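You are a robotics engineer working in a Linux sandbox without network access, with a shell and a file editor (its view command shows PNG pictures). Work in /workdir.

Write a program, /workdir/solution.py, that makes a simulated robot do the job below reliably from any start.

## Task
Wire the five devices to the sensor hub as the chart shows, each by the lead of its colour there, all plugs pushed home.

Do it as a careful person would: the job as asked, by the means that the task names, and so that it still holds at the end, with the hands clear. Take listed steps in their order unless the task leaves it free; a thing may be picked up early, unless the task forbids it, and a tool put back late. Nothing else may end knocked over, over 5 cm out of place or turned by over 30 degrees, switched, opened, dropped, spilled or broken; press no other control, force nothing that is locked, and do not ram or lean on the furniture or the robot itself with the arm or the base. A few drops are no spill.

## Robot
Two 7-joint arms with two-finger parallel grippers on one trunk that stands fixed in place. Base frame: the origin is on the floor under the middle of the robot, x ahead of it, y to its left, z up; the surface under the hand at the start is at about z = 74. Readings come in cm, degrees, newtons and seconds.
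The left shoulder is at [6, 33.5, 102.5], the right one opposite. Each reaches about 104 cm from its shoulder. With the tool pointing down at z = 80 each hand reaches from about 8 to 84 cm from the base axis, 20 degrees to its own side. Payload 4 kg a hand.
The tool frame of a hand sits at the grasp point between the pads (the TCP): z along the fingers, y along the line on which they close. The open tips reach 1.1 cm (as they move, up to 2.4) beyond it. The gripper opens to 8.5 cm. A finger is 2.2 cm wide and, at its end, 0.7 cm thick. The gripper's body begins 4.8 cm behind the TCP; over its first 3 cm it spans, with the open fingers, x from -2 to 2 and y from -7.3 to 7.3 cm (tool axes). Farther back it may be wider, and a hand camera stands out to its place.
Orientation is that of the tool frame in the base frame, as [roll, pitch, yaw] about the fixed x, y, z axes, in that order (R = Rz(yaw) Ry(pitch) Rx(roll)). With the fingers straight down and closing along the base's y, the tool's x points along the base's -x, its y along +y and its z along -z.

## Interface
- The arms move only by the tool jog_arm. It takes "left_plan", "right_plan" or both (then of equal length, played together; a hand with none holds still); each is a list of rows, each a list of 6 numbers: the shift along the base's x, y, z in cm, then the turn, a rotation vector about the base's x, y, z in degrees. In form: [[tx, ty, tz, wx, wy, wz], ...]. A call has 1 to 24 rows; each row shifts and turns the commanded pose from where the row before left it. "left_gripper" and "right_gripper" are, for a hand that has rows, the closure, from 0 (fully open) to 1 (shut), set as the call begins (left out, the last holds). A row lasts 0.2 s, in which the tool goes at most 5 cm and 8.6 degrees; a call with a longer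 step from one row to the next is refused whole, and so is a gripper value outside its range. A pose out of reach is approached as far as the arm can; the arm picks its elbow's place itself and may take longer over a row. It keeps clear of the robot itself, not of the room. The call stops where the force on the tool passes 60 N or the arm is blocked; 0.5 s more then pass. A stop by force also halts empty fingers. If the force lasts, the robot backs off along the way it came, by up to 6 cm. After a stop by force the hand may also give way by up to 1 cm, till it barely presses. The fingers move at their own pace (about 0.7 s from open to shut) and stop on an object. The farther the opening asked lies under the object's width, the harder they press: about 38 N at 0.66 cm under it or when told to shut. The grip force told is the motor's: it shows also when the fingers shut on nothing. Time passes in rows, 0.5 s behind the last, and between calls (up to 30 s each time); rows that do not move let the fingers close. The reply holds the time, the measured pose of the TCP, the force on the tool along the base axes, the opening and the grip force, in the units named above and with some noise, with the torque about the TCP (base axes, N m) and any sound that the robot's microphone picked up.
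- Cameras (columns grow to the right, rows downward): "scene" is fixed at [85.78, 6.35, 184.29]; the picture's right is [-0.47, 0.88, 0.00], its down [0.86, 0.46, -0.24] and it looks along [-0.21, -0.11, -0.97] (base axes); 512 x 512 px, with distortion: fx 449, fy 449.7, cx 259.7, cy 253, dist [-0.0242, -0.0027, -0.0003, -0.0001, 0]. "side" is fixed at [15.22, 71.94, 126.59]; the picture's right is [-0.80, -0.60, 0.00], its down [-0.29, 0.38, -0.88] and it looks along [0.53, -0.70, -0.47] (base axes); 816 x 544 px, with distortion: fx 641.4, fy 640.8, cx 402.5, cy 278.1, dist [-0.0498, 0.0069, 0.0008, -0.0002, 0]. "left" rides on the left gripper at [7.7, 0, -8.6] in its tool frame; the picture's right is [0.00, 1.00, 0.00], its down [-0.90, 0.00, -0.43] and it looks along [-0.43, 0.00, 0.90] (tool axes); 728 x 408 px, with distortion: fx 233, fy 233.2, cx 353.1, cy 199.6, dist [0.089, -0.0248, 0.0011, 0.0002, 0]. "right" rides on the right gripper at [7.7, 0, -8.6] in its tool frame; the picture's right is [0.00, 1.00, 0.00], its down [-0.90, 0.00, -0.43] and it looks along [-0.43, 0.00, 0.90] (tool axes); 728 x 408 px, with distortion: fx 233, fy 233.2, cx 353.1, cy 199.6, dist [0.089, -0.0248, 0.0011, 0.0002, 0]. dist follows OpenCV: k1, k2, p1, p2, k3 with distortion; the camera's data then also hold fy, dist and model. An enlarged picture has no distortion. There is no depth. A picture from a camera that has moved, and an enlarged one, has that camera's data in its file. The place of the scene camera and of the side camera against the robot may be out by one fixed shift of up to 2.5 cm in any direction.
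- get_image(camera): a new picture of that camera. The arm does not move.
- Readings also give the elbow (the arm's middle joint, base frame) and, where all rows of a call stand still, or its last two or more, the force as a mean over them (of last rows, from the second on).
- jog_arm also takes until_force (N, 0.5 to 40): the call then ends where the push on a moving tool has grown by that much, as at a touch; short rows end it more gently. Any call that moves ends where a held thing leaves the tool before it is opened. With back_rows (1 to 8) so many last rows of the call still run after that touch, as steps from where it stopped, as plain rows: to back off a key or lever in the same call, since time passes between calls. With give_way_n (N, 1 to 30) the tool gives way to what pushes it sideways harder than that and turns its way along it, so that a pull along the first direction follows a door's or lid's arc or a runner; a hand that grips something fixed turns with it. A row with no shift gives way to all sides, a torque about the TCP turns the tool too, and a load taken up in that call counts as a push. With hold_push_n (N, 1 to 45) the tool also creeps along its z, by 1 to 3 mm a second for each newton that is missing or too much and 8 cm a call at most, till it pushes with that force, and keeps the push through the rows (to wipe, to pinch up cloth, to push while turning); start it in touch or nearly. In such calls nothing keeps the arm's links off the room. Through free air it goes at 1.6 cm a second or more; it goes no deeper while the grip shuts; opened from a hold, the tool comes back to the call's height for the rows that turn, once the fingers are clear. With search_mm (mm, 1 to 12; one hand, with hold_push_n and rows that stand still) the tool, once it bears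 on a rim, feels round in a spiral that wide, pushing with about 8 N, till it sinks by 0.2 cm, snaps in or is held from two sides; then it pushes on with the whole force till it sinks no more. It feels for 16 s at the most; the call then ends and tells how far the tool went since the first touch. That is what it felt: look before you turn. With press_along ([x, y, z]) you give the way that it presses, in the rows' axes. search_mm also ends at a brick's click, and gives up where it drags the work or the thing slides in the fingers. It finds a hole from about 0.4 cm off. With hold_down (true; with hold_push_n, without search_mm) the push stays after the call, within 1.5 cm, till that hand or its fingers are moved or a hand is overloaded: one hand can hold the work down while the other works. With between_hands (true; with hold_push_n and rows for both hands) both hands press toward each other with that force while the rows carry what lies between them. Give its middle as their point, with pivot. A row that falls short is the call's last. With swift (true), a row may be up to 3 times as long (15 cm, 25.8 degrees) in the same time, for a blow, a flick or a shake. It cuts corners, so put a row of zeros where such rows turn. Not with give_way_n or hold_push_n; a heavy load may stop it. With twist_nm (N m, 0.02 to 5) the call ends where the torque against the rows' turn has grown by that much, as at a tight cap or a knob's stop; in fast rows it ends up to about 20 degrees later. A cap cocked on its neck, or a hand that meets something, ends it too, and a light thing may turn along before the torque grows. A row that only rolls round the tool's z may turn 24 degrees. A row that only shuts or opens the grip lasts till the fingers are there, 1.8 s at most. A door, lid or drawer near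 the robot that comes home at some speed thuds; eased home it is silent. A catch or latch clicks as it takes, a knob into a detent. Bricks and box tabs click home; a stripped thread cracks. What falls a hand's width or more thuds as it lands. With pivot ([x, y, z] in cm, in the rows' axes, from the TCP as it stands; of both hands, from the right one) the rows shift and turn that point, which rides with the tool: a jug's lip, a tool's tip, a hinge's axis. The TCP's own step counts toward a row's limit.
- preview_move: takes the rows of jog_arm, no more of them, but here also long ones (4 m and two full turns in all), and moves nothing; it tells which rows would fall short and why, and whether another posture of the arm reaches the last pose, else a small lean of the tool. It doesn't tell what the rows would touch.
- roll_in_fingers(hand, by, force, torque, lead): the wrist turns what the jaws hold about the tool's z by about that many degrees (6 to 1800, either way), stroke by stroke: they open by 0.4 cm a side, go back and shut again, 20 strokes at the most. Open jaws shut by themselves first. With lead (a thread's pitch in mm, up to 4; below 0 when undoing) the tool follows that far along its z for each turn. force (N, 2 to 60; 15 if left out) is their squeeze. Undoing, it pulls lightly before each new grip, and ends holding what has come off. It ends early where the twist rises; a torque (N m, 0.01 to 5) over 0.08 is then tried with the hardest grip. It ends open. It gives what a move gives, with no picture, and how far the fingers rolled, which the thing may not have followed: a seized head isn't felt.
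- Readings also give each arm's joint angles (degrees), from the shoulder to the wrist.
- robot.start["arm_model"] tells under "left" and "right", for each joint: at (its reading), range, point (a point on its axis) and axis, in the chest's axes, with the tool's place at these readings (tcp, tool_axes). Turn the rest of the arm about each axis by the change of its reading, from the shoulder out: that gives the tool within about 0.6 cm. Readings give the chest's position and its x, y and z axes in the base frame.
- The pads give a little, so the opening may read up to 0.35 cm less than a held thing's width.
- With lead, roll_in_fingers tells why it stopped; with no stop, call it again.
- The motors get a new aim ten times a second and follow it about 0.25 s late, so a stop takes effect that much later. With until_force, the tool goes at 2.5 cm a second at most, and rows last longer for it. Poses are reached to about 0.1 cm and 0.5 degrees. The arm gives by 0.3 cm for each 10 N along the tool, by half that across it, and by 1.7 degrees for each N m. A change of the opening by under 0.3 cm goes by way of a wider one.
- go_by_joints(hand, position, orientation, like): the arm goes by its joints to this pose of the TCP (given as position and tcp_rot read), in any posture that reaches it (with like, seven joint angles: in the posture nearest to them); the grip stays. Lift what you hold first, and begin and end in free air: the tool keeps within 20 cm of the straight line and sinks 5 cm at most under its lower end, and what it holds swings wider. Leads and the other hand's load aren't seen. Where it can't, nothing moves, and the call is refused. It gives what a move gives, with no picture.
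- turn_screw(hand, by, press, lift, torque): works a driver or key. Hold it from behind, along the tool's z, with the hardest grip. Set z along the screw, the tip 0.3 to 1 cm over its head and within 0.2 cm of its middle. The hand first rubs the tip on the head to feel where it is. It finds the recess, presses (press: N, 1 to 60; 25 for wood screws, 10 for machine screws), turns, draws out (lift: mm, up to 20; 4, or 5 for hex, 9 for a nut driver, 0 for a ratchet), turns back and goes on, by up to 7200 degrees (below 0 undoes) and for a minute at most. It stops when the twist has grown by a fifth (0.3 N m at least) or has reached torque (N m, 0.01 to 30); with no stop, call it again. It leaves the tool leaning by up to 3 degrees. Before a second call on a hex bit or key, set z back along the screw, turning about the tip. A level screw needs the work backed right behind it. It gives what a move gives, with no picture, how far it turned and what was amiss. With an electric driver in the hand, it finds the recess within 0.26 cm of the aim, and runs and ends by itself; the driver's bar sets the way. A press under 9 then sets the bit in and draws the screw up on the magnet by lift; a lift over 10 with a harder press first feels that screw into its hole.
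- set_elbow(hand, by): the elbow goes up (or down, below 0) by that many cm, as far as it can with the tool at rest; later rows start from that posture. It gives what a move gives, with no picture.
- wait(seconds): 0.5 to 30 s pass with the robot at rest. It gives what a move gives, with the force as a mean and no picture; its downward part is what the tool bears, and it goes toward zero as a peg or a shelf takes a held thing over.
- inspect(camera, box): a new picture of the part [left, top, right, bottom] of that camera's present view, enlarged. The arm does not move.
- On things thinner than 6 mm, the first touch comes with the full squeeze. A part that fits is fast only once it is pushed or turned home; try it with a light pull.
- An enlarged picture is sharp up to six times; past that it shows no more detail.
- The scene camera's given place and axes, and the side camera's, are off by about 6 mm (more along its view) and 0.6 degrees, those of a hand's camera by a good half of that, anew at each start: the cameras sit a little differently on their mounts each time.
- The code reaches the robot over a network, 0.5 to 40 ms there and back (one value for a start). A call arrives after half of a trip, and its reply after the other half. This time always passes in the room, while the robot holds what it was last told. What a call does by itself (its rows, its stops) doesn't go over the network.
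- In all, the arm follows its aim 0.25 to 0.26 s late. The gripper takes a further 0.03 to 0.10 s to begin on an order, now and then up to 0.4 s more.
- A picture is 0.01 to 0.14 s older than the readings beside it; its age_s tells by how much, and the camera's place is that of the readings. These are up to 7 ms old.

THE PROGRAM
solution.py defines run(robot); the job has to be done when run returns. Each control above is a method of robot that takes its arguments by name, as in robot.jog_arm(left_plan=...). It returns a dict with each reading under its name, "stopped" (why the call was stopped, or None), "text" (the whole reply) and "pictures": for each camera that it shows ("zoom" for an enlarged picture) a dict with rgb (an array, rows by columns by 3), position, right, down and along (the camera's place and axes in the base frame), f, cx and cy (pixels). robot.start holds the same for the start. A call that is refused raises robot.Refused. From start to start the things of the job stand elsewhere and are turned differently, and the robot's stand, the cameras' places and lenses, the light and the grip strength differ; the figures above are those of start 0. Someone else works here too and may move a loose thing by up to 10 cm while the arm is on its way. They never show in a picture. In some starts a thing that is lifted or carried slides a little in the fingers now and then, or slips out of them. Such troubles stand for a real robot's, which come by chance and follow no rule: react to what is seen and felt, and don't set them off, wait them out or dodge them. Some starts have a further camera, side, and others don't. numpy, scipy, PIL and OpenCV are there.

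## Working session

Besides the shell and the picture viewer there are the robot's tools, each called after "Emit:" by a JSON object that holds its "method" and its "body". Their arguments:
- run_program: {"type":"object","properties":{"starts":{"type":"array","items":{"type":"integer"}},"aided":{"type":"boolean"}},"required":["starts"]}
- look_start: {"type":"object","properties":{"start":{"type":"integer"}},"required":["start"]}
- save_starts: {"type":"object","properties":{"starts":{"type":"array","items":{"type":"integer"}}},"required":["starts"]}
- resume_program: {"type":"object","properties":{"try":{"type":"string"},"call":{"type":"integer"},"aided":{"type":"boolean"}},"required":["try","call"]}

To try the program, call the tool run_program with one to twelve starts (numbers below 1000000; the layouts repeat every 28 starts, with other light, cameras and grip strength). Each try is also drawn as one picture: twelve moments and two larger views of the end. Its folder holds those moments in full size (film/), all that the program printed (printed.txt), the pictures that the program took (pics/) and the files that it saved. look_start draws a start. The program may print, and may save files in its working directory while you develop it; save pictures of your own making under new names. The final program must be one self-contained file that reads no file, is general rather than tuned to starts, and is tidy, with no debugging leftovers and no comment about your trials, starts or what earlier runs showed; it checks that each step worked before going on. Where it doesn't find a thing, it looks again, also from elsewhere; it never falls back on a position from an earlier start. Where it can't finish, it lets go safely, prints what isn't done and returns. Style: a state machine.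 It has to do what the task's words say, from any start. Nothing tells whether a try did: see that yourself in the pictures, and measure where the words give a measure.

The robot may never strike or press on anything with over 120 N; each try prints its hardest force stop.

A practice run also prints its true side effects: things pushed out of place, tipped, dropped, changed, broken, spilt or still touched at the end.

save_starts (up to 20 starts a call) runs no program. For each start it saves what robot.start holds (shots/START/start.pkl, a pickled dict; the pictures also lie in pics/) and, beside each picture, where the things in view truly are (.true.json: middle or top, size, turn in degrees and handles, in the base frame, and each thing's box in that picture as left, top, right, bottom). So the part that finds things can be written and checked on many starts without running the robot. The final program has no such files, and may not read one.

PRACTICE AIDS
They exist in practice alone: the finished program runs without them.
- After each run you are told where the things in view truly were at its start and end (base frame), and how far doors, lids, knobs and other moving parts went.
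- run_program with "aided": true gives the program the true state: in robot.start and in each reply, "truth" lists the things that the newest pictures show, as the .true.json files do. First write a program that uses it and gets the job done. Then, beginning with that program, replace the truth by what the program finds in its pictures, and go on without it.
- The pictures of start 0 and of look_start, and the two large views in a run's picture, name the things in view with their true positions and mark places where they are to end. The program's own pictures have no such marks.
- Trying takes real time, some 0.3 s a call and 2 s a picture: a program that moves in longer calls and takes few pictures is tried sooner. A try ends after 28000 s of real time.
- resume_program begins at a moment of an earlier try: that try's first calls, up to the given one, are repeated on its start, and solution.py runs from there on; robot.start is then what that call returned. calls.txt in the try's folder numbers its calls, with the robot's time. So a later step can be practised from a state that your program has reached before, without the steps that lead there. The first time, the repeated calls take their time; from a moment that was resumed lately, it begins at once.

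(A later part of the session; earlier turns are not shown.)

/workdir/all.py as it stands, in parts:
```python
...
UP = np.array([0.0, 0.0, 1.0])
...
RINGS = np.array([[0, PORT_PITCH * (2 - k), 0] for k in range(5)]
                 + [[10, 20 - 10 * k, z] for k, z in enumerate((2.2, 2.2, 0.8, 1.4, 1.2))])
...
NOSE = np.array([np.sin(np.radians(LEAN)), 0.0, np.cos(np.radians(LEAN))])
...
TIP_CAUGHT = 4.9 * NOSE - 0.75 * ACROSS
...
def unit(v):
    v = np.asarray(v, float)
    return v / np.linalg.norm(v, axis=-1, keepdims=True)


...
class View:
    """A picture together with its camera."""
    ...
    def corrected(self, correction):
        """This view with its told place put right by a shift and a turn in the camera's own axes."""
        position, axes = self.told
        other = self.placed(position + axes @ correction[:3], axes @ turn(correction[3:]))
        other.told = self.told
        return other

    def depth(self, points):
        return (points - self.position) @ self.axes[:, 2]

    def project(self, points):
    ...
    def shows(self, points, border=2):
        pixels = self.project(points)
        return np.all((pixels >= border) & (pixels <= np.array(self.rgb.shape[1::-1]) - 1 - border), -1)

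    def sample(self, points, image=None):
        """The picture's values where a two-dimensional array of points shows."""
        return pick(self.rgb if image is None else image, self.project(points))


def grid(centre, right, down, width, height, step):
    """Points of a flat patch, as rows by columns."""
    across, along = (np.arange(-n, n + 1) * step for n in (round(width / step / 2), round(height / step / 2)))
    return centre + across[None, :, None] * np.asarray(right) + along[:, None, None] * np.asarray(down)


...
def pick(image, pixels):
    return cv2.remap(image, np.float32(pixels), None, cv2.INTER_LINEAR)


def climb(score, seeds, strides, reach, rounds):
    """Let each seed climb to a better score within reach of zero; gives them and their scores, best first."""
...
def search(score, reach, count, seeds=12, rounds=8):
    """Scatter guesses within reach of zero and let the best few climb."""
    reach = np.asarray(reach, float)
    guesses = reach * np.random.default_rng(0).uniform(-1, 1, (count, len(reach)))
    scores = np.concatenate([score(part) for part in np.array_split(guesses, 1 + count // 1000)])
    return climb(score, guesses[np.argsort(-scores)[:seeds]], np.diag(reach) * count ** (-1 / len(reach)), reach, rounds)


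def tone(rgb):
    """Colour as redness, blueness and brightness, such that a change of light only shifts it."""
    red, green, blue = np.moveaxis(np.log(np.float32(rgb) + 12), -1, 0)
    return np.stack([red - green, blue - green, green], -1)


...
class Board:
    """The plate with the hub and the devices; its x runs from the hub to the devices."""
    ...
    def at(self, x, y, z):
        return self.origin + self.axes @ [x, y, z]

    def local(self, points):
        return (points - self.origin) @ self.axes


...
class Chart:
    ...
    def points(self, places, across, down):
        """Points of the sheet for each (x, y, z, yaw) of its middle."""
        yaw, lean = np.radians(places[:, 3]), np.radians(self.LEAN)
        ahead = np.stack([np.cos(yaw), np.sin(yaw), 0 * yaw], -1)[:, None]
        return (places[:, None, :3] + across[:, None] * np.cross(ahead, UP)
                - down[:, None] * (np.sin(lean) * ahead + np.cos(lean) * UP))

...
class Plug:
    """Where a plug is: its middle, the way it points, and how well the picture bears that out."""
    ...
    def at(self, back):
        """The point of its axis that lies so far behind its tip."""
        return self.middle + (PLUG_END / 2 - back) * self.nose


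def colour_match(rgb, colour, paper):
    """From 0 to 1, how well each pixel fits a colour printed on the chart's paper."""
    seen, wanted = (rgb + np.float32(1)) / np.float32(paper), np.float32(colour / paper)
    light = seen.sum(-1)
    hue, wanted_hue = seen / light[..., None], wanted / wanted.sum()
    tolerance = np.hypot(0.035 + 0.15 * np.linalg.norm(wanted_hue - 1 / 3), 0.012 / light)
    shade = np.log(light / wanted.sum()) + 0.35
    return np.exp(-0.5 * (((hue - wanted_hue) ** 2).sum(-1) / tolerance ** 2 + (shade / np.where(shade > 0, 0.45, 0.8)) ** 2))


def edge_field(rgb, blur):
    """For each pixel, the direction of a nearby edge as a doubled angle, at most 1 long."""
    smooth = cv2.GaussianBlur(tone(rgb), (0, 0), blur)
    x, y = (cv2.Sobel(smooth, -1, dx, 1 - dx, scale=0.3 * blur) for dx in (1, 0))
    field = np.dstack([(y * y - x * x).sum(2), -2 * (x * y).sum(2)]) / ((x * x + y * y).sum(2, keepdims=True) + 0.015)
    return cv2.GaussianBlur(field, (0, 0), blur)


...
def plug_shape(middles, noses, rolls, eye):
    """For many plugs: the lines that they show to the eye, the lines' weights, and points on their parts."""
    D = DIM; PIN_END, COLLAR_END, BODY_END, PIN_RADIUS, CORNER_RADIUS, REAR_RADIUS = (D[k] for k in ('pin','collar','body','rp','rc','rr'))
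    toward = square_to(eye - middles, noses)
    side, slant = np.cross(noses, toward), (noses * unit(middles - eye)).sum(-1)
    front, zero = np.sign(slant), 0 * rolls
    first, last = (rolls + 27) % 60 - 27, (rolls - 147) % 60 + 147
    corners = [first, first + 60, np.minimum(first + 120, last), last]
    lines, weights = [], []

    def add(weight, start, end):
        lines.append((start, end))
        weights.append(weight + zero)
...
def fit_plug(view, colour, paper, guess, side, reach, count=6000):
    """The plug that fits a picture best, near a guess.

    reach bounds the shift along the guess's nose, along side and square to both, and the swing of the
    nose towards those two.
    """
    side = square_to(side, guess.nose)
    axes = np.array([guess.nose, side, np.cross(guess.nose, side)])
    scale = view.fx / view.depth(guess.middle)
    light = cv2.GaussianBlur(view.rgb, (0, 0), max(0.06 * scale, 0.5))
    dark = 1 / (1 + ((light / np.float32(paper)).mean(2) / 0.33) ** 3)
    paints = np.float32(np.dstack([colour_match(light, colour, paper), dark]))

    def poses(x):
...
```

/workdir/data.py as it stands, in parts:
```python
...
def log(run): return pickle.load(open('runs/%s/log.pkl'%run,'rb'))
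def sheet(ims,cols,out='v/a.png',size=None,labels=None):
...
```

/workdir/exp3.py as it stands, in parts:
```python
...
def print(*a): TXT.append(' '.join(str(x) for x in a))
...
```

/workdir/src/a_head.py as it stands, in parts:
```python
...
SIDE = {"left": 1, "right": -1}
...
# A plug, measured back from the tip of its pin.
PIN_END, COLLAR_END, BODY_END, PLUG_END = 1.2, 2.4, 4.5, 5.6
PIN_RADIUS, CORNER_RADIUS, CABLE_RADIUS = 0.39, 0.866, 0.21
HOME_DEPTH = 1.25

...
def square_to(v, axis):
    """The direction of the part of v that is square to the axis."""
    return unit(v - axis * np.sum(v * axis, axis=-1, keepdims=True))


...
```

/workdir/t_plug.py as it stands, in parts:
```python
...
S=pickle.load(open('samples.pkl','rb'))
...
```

View /workdir/v/a.png

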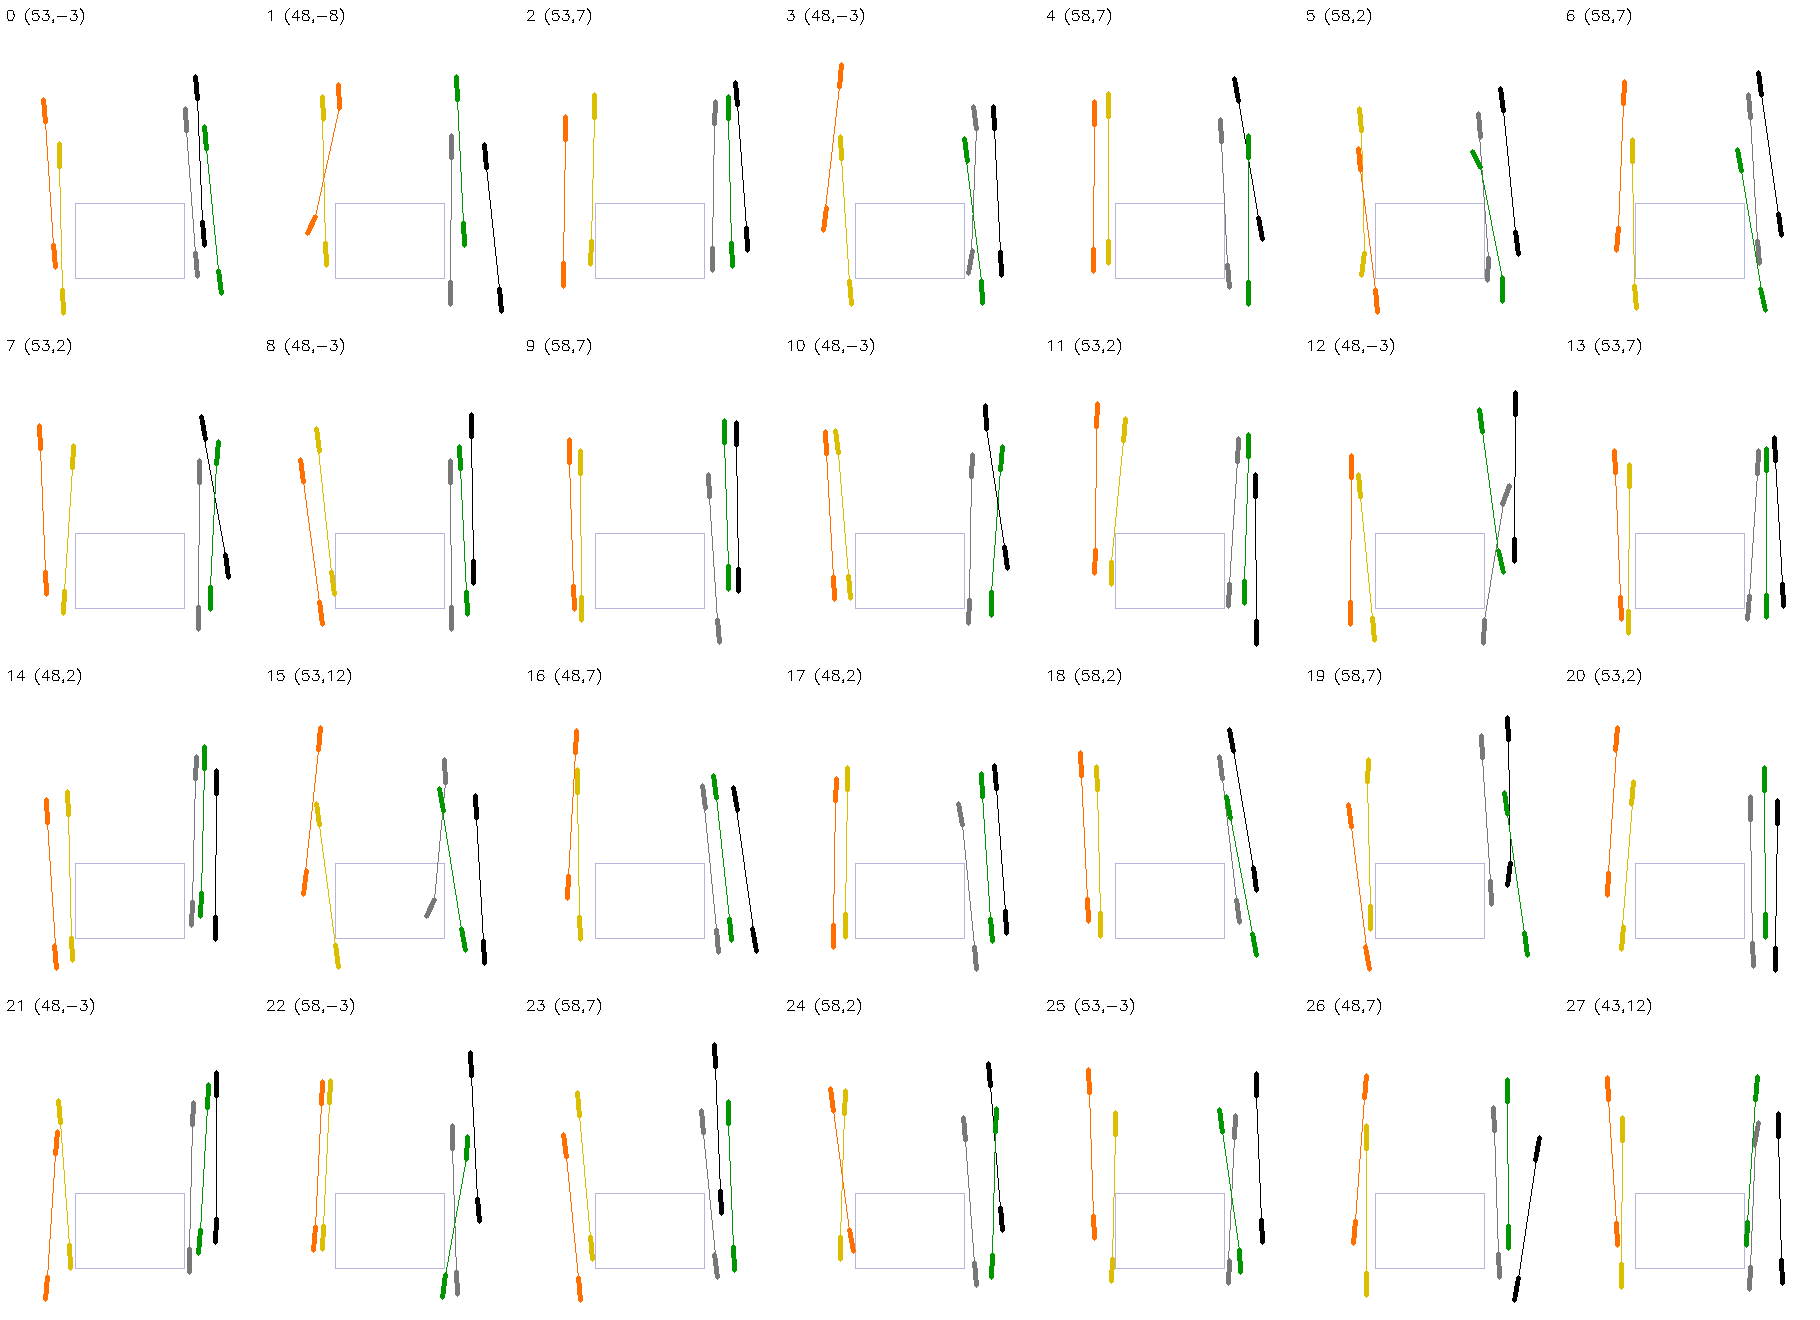

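```bash
cd /workdir && cat > t.py <<'E'
from data import *
from t_plug import S,want
from multiprocessing import Pool
HUB=np.load('hubs.npy'); o0=np.array([52.96,-2.51,78.3])
def one(i):
    s=S[i]; v=View(s['pic']).corrected(s['corr']); R=s['R']
    f=fit_plug(v,s['colour'],s['all'][1],Plug(s['p']+R@(TIP_CAUGHT-2.6*NOSE),R@NOSE),R[:,1],[1.5,.3,1.5,3,15])
    o=o0+np.round((np.r_[HUB[s['k'],1:3],78.3]-o0)/5)*5; B=Board(*s['board']); j=np.linalg.norm((B.rings-s['c'])[:,:2],axis=1).argmin()
    tt=s['c']+2.8*(-UP if s['t']['tilt']<2 else s['nose']); et=f.at(0)-tt; eb=B.rings[j]-(o+RINGS[j])
    ey=(f.at(0)-s['p'])@R[:,1]
    A=np.array([unit(R[:,2]*[1,1,0]),R[:,1],UP])
    nxt=[u for u in S if u['k']==s['k'] and u['tag']=='seated' and 0<u['n']-s['n']<12]
    return np.r_[s['k'],s['h']=='left',j,A@et,ey,A@eb,(A@(et-ey*R[:,1]-eb))]
I=[i for i,s in enumerate(S) if s['tag']=='held']
with Pool(2) as p: O=np.array(p.map(one,I))
print('k left ring | tip err fwd,lat,z | y in hand | board err | total')
print(O); print(O.mean(0),O.std(0))
E
python3 t.py
```

```text
k left ring | tip err fwd,lat,z | y in hand | board err | total
[[ 0.    1.    7.    0.26  0.2   0.    0.13 -0.04 -0.01 -0.06  0.29  0.08  0.06]
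 [ 0.    0.    4.   -0.04  0.05 -0.02  0.07 -0.05  0.05 -0.06  0.   -0.06  0.04]
 [ 0.    0.    8.   -0.05  0.07 -0.03  0.08 -0.04  0.05 -0.06 -0.01 -0.05  0.03]
 [ 0.    1.    1.    0.18 -0.02 -0.01  0.02 -0.03  0.03 -0.06  0.21 -0.08  0.05]
 [ 0.    1.    6.    0.19  0.1  -0.06  0.07 -0.02  0.01 -0.06  0.21  0.02  0.  ]
 [ 0.    0.    0.   -0.11 -0.01 -0.04  0.02 -0.01  0.04 -0.06 -0.1  -0.08  0.03]
 [ 0.    1.    5.    0.21  0.06  0.07  0.08  0.    0.02 -0.06  0.21 -0.04  0.13]
 [ 0.    0.    2.    0.15  0.16 -0.04  0.07 -0.03  0.05 -0.06  0.18  0.04  0.02]
 [ 0.    0.    9.    0.01  0.04  0.03  0.08 -0.07  0.04 -0.06  0.08 -0.09  0.09]
 [ 0.    1.    3.    0.05  0.05 -0.01  0.12 -0.05  0.03 -0.06  0.1  -0.09  0.05]
 [ 1.    1.    7.   -0.03  0.16 -0.03  0.1  -0.08 -0.01 -0.03  0.04  0.07 -0.  ]
 [ 1.    0.    4.   -0.02  0.09 -0.07  0.07 -0.08  0.03 -0.03  0.06 -0.01 -0.04]
 [ 1.    0.    8.    0.04  0.09 -0.01  0.12 -0.03  0.07 -0.03  0.08 -0.1   0.02]
 [ 1.    1.    1.    0.13  0.04 -0.15  0.04 -0.07  0.03 -0.03  0.21 -0.03 -0.12]
 [ 1.    1.    6.    0.03  0.02 -0.03  0.03 -0.07 -0.   -0.03  0.11 -0.01 -0.  ]
 [ 1.    0.    0.    0.1   0.08 -0.14  0.11 -0.05  0.05 -0.03  0.16 -0.08 -0.11]
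 [ 1.    1.    5.    0.05  0.34 -0.05  0.03 -0.07  0.02 -0.03  0.11  0.29 -0.02]
 [ 1.    0.    2.   -0.03  0.1   0.05  0.09 -0.06  0.05 -0.03  0.03 -0.04  0.08]
 [ 4.    1.    7.   -0.09  0.09  0.05  0.1  -0.06  0.06  0.   -0.03 -0.06  0.05]
 [ 4.    0.    4.   -0.1   0.17  0.1   0.13  0.01  0.07  0.   -0.11 -0.03  0.09]
 [ 4.    0.    8.    0.09  0.23  0.03  0.12  0.04  0.07  0.    0.05  0.04  0.03]
 [12.    1.    7.    0.14  0.11 -0.12  0.04 -0.07 -0.04 -0.04  0.21  0.11 -0.08]
 [12.    0.    4.    0.01  0.06  0.06 -0.   -0.05 -0.03 -0.04  0.06  0.09  0.1 ]
 [12.    0.    8.   -0.13  0.05  0.13  0.03 -0.03  0.03 -0.04 -0.1  -0.01  0.17]
 [12.    1.    1.   -0.2   0.25 -0.19 -0.   -0.08 -0.04 -0.04 -0.12  0.29 -0.15]
 [12.    1.    6.   -0.12 -0.   -0.04  0.   -0.1  -0.06 -0.04 -0.02  0.05 -0.01]
 [12.    0.    0.   -0.04 -0.    0.09  0.01 -0.11 -0.01 -0.04  0.07  0.    0.13]
 [12.    1.    5.   -0.12  0.02  0.01  0.01 -0.14 -0.04 -0.04  0.02  0.05  0.05]
 [12.    0.    2.    0.07  0.06 -0.06  0.01 -0.08 -0.02 -0.04  0.15  0.07 -0.02]
 [12.    0.    9.    0.06  0.05 -0.03  0.03 -0.    0.01 -0.04  0.06  0.01  0.01]
 [12.    1.    3.    0.02 -0.03 -0.17  0.01 -0.05 -0.04 -0.04  0.07 -0.   -0.13]
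 [15.    1.    7.    0.03 -0.07 -0.05  0.07 -0.06 -0.07 -0.05  0.09 -0.06  0.01]
 [15.    0.    4.    0.07 -0.01 -0.09 -0.02 -0.1   0.01 -0.05  0.17  0.01 -0.03]
 [16.    1.    7.    0.01  0.11 -0.24  0.15 -0.32 -0.02 -0.16  0.33 -0.02 -0.08]
 [16.    0.    4.   -0.01  0.16 -0.35  0.16 -0.21  0.17 -0.16  0.2  -0.16 -0.19]
 [16.    0.    8.   -0.1   0.2  -0.22  0.19 -0.09  0.27 -0.16 -0.01 -0.26 -0.06]
 [22.    1.    7.    0.05  0.08 -0.01  0.1  -0.12  0.02 -0.08  0.17 -0.04  0.06]
 [22.    0.    4.   -0.06  0.08 -0.04  0.1  -0.07  0.1  -0.08  0.01 -0.13  0.04]
 [22.    0.    8.    0.03  0.13 -0.01  0.07 -0.02  0.12 -0.08  0.05 -0.06  0.07]
 [27.    1.    7.    0.08 -0.01 -0.15  0.   -0.17 -0.09 -0.09  0.25  0.07 -0.06]
 [27.    0.    4.   -0.1   0.04 -0.26 -0.03 -0.19  0.07 -0.09  0.09 -0.   -0.17]]
[ 8.24  0.46  4.93  0.02  0.08 -0.05  0.06 -0.07  0.03 -0.05  0.09 -0.01  0.  ] [8.32 0.5  2.64 0.1  0.08 0.1  0.05 0.06 0.06 0.04 0.11 0.1  0.08]
```

```bash
cd /workdir && python3 - <<'E'
s=open('src/a_head.py').read()
s=s.replace('''PIN_END, COLLAR_END, BODY_END, PLUG_END = 1.2, 2.4, 4.5, 5.6
PIN_RADIUS, CORNER_RADIUS, CABLE_RADIUS = 0.39, 0.866, 0.21
''','''PIN_END, COLLAR_END, BODY_END, PLUG_END = 1.2, 2.42, 4.58, 5.6
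PIN_RADIUS, CORNER_RADIUS, REAR_RADIUS = 0.39, 0.855, 0.79
''')
open('src/a_head.py','w').write(s)
E
cat > src/f_plug.py <<'E'


# ---------------------------------------------------------------- plugs

class Plug:
    """Where a plug is: its middle, the way it points, and how well a picture bears that out."""

    def __init__(self, middle, nose, score=0.0):
        self.middle, self.nose, self.score = np.array(middle, float), unit(nose), score

    def at(self, back):
        """The point of its axis that lies so far behind its tip."""
        return self.middle + (PLUG_END / 2 - back) * self.nose

    def carried(self, position, axes):
        """This plug, given in a tool's frame, in the base frame."""
        return Plug(position + axes @ self.middle, axes @ self.nose, self.score)

    def relative(self, position, axes):
        """This plug in a tool's frame."""
        return Plug((self.middle - position) @ axes, self.nose @ axes, self.score)


def colour_match(rgb, colour, paper):
    """From 0 to 1, how well each pixel fits a colour printed on the chart's paper."""
    seen, wanted = (rgb + np.float32(1)) / np.float32(paper), np.float32(colour / paper)
    light = seen.sum(-1)
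    hue, wanted_hue = seen / light[..., None], wanted / wanted.sum()
    tolerance = np.hypot(0.035 + 0.15 * np.linalg.norm(wanted_hue - 1 / 3), 0.012 / light)
    shade = np.log(light / wanted.sum()) + 0.35
    shade /= np.where(shade > 0, 0.45, 0.8)
    return np.float32(np.exp(-0.5 * (((hue - wanted_hue) ** 2).sum(-1) / tolerance ** 2 + shade ** 2)))


def edge_field(rgb, blur):
    """For each pixel, the direction of a nearby edge as a doubled angle, at most 1 long."""
    smooth = cv2.GaussianBlur(tone(rgb), (0, 0), blur)
    x, y = (cv2.Sobel(smooth, -1, dx, 1 - dx, scale=0.3 * blur) for dx in (1, 0))
    field = np.dstack([(y * y - x * x).sum(2), -2 * (x * y).sum(2)]) / ((x * x + y * y).sum(2, keepdims=True) + 0.015)
    return cv2.GaussianBlur(field, (0, 0), blur)


def plug_shape(middles, noses, rolls, eye):
    """For many plugs: the lines that they show to the eye, the lines' weights, and points on their parts.

    A spot on a plug is (distance behind the tip, radius, angle), with 90 degrees facing the eye.
    """
    toward = square_to(eye - middles, noses)
    side, slant = np.cross(noses, toward), (noses * unit(middles - eye)).sum(-1)
    front, zero = np.sign(slant), 0 * rolls
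    first, last = (rolls + 27) % 60 - 27, (rolls - 147) % 60 + 147
    corners = [first, first + 60, np.minimum(first + 120, last), last]
    outline = [(PIN_END, CORNER_RADIUS), (COLLAR_END, CORNER_RADIUS),
               ((COLLAR_END + BODY_END) / 2, (CORNER_RADIUS + REAR_RADIUS) / 2), (BODY_END, REAR_RADIUS)]
    hidden = 0.7 * np.clip(slant / np.sqrt(1.01 - slant ** 2), 0, 1.2)
    lines = [(0.6, (0.04, PIN_RADIUS, front * a), (0.04, PIN_RADIUS, front * (a + 53))) for a in (10, 63, 117)]
    for a, b in zip(corners, corners[1:]):
        share = np.cos(np.radians(a)) - np.cos(np.radians(b))
        lines += [(weight * share, (*rim, sign * a), (*rim, sign * b))
                  for weight, rim, sign in ((1, outline[0], front), (1.3, outline[1], 1), (1, outline[3], 1))]
    for a in (0, 180):
        lines += [(1, (0.15, PIN_RADIUS, a), (PIN_END - hidden, PIN_RADIUS, a)), (0.8, (5, 0.41, a), (5.58, 0.33, a))]
    lines += [(0.9, (*start, a), (*end, a)) for a in (first, last) for start, end in zip(outline, outline[1:])]
    lines += [(0.6 * np.sin(np.radians(a)) ** 4, (*outline[0], a), (*outline[1], a)) for a in corners[1:3]]
    parts = ([(back, PIN_RADIUS, a) for back in (0.3, 0.6) for a in (55, 125)]
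             + [(back, 0.78, a) for back in (1.5, 2.1) for a in (70, 110)]
             + [(back, 0.75, a) for back in (2.7, 3.45, 4.2) for a in (45, 90, 135)] + [(5.2, 0.35, 90)])

    def place(spots):
        back, radius, angle = (np.stack([v + zero for v in values], 1)[..., None] for values in zip(*spots))
        angle = np.radians(angle)
        return (middles[:, None] + (PLUG_END / 2 - back) * noses[:, None]
                + radius * (np.cos(angle) * side[:, None] + np.sin(angle) * toward[:, None]))

    weights, starts, ends = zip(*lines)
    weights = np.stack([weight + zero for weight in weights], 1)
    return place(starts), place(ends), weights / weights.sum(1, keepdims=True), place(parts)


def fit_plug(view, colour, paper, guess, reach, side):
    """The plug that fits a picture best, near a guess.

    reach bounds the shifts along the guess's nose, along side and along the line of sight, and the
    swings of the nose towards side and square to that.
    """
    side = square_to(side, guess.nose)
    shifts = np.array([guess.nose, side, unit(guess.middle - view.position)])
    swings = np.array([guess.nose, side, np.cross(guess.nose, side)])
    scale = view.fx / view.depth(guess.middle)
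    light = cv2.GaussianBlur(view.rgb, (0, 0), max(0.06 * scale, 0.5))
    dark = 1 / (1 + ((light / np.float32(paper)).mean(2) / 0.33) ** 3)
    paints = np.dstack([colour_match(light, colour, paper), dark])

    def poses(x):
        swing, rise = np.radians(x[:, 3]), np.radians(x[:, 4])
        noses = np.stack([np.cos(swing) * np.cos(rise), np.sin(swing) * np.cos(rise), np.sin(rise)], 1)
        return guess.middle + x[:, :3] @ shifts, noses @ swings

    def scorer(blur, painted):
        edges = edge_field(view.rgb, max(blur * scale, 0.7))

        def score(x):
            starts, ends, weights, parts = plug_shape(*poses(x), x[:, 5], view.position)
            starts, ends = view.project(starts), view.project(ends)
            dx, dy = np.moveaxis(ends - starts, -1, 0)
            wanted = np.stack([dx * dx - dy * dy, 2 * dx * dy], -1) / (dx * dx + dy * dy + 0.01)[..., None]
            seen = sum(pick(edges, starts + t * (ends - starts)) for t in (0.15, 0.38, 0.62, 0.85)) / 4
            paint = view.sample(parts, paints)
            pin, collar, body = paint[:, :4, 1].mean(1), paint[:, 4:8].max(2).mean(1), paint[:, 8:, 0].mean(1)
            return ((1 - painted) * ((seen * wanted).sum(2) * weights).sum(1)
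                    + painted * (0.7 * body + 0.3 * pin - 0.2 * collar))

        return score

    strides, limits = np.diag([*np.minimum(reach, [0.06, 0.06, 0.4, 3, 3]), 12]), [*reach, 90]
    x = search(scorer(0.12, 0.4), [*reach, 30], 6000)[0]
    x = climb(scorer(0.05, 0.15), x[:8], strides, limits, 12)[0]
    x = climb(scorer(0.025, 0), x[:3], strides / 2, limits, 16)[0][:1]
    middles, noses = poses(x)
    return Plug(middles[0], noses[0], scorer(0.03, 0.4)(x)[0])


def body_colour(view, plug):
    parts = plug_shape(plug.middle[None], plug.nose[None], np.zeros(1), view.position)[3]
    return np.median(view.sample(parts[:, 8:], cv2.GaussianBlur(view.rgb, (0, 0), 1)), (0, 1))


def blobs(view, colour, paper, points):
    """The points of a patch at which a spot of the colour shows that is about a plug's size, the best first."""
    step = np.linalg.norm(points[0, 1] - points[0, 0])
    match = colour_match(view.sample(points), colour, paper) * view.shows(points)
    spots = cv2.GaussianBlur(match, (0, 0), 0.45 / step) - cv2.GaussianBlur(match, (0, 0), 1.5 / step)
    peaks = (spots == cv2.dilate(spots, np.ones((int(3 / step),) * 2))) & (spots > 0.15)
    return points[peaks][np.argsort(-spots[peaks])]
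E
cat > t_find.py <<'E'
from data import *
import sys,time
from multiprocessing import Pool
cv2.setNumThreads(1)
S=pickle.load(open('samples.pkl','rb')); NAMES=['grey','black','yellow','green','orange']
def one(i):
    s=S[i]; v=View(s['pic']).corrected(s['corr']); B=Board(*s['board']); cols,paper=s['all']; out=[]
    P=grid(B.at(5,SIDE[s['h']]*30,-3.55),[1,0,0],[0,1,0],44,56,.2)
    for j,col in enumerate(cols):
        if (NAMES[j] in('yellow','orange'))!=(s['h']=='left'): continue
        T=[t['centre'] for t in s['truth'] if t['name']==NAMES[j]+' plug']; bl=blobs(v,col,paper,P); 
        for r,b in enumerate(bl[:8]):
            f=fit_plug(v,col,paper,Plug(b,[-1,0,0]),[1.2,1.2,1,180,15],np.array([0,1.,0])); c=body_colour(v,f)
            m=np.array([colour_match(c[None],x,paper)[0] for x in cols])
            d=min([np.linalg.norm(np.cross(t-v.position,unit(f.middle-v.position))) for t in T]+[99])
            out.append((s['k'],s['n'],j,r,len(bl),f.score,d,m.argmax(),m.max(),*B.local(f.middle)))
    return out
I=[i for i,s in enumerate(S) if s['tag']=='scan' and s['col'] in('yellow','green')]
with Pool(2) as p: O=np.array(sum(p.map(one,I),[]))
np.save('find.npy',O)
good=O[:,6]<.8
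print('true',good.sum()); print(O[good][np.argsort(O[good,5])][:14]); print('rank',np.bincount(O[good,3].astype(int)),'miscls',O[good&(O[:,7]!=O[:,2])])
bad=O[~good]; print(bad[np.argsort(-bad[:,5])][:16])
E
time python3 t_find.py
```

```text
true 33
[[  4.    24.     4.     0.     6.     0.32   0.51   4.     0.43   0.38  36.52  -4.49]
 [  4.    24.     2.     0.     4.     0.33   0.61   2.     0.43   2.41  29.36  -4.52]
 [ 16.    25.     2.     0.     4.     0.33   0.71   2.     0.39  -0.87  33.05  -3.83]
 [ 16.    82.     3.     0.     1.     0.33   0.55   3.     0.29  -1.94 -38.54  -4.5 ]
 [  1.    24.     2.     0.     4.     0.33   0.64   2.     0.52   1.92  30.44  -4.52]
 [ 27.    85.     0.     1.    35.     0.34   0.57   0.     0.42  -6.25 -28.35  -4.44]
 [ 16.    82.     0.     4.    31.     0.37   0.23   0.     0.45  -4.24 -32.29  -2.63]
 [ 12.    84.     0.     1.    34.     0.39   0.15   0.     0.63  -9.52 -25.93  -2.7 ]
 [ 12.    24.     4.     0.     5.     0.39   0.46   4.     0.45  -4.92  38.18  -3.92]
 [ 15.    82.     0.     4.    31.     0.41   0.32   0.     0.76   3.21 -19.12  -3.43]
 [ 15.    82.     3.     0.     1.     0.43   0.18   3.     0.39  -4.02 -34.76  -2.62]
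 [ 27.    85.     1.     3.    13.     0.44   0.28   0.     0.57  -4.35 -43.85  -2.68]
 [ 27.    25.     2.     0.     6.     0.44   0.39   2.     0.68  -5.95  32.36  -4.45]
 [ 15.    82.     1.     1.    16.     0.45   0.11   1.     0.57  -7.17 -44.44  -2.7 ]]
rank [22  6  0  1  3  1] miscls [[ 16.    82.     1.     4.    14.     0.48   0.25   0.     0.58  -4.15 -49.72  -2.71]
 [ 27.    85.     1.     3.    13.     0.44   0.28   0.     0.57  -4.35 -43.85  -2.68]]
[[  0.    80.     1.     1.    23.     0.55  22.46   1.     0.96  17.56  -8.01  -4.34]
 [  0.    80.     1.     2.    23.     0.55  22.46   1.     0.94  17.56  -8.02  -4.32]
 [ 16.    82.     0.     3.    31.     0.51  22.44   0.     0.92  11.71  -9.06  -3.13]
 [ 12.    84.     0.     5.    34.     0.51  22.46   0.     0.86   0.94  -0.56  -4.26]
 [ 16.    82.     1.     1.    14.     0.51  33.61   1.     0.98  -0.29 -10.47  -2.77]
 [ 16.    82.     0.     2.    31.     0.49  16.88   0.     0.58  -4.15 -49.71  -2.7 ]
 [  0.    80.     1.     0.    23.     0.49  22.31   1.     0.93   1.22  -4.81  -4.28]
 [ 16.    82.     1.     0.    14.     0.49  33.51   1.     0.94  -1.22 -10.36  -2.78]
 [ 22.    81.     1.     1.    18.     0.48  27.79   1.     0.92   1.34  -5.35  -4.28]
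 [ 15.    82.     1.     0.    16.     0.48  30.41   1.     0.94  -1.49 -10.08  -2.8 ]
 [ 15.    82.     1.     2.    16.     0.47  30.68   1.     0.93  -0.   -10.25  -2.77]
 [ 22.    81.     1.     7.    18.     0.47  29.4    0.     0.84   1.4   -0.14  -4.24]
 [ 12.    84.     0.     6.    34.     0.47  23.69   0.     0.98   7.07  -4.7   -4.31]
 [  0.    80.     0.     2.    43.     0.47  20.6    0.     0.91   0.07  -5.59  -2.89]
 [  1.    82.     1.     3.    20.     0.47  34.48   1.     0.88  -0.2  -10.52  -2.79]
 [ 12.    84.     1.     0.    17.     0.46  25.49   1.     0.98  -1.99  -9.98  -3.4 ]]
real	2m9.581s
user	3m49.879s
sys	0m21.900s
```

```bash
cd /workdir && cat > t.py <<'E'
from data import *
S=pickle.load(open('samples.pkl','rb')); I=[]
for s in S:
  if s['tag']=='scan' and s['col']=='green' and s['k'] in(16,27,15,1):
    v=View(s['pic']).corrected(s['corr']); B=Board(*s['board']); cols,paper=s['all']
    P=grid(B.at(5,-30,-3.55),[0,-1,0],[-1,0,0],56,44,.13); im=v.sample(P); I+=[im*1.3]+[255*colour_match(im,cols[j],paper) for j in(0,1,3)]
    print(s['k'],paper,cols.tolist())
sheet(I,4)
E
python3 t.py
```

```text
1 [194. 191. 180.] [[115.0, 119.0, 122.0], [41.0, 42.0, 43.0], [188.0, 159.0, 31.0], [47.0, 120.0, 66.0], [191.0, 93.0, 34.0]]
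15 [230. 224. 205.] [[136.0, 139.0, 139.0], [53.0, 53.0, 53.0], [230.0, 193.0, 38.0], [61.0, 151.0, 81.0], [236.0, 118.0, 43.0]]
16 [148. 143. 135.] [[85.0, 86.0, 89.0], [28.0, 28.0, 29.0], [140.0, 115.0, 19.0], [33.0, 87.0, 46.0], [144.0, 67.0, 23.0]]
27 [182. 181. 176.] [[108.0, 113.0, 120.0], [38.0, 39.0, 41.0], [178.0, 152.0, 32.0], [43.0, 114.0, 64.0], [164.0, 79.0, 30.0]]
```

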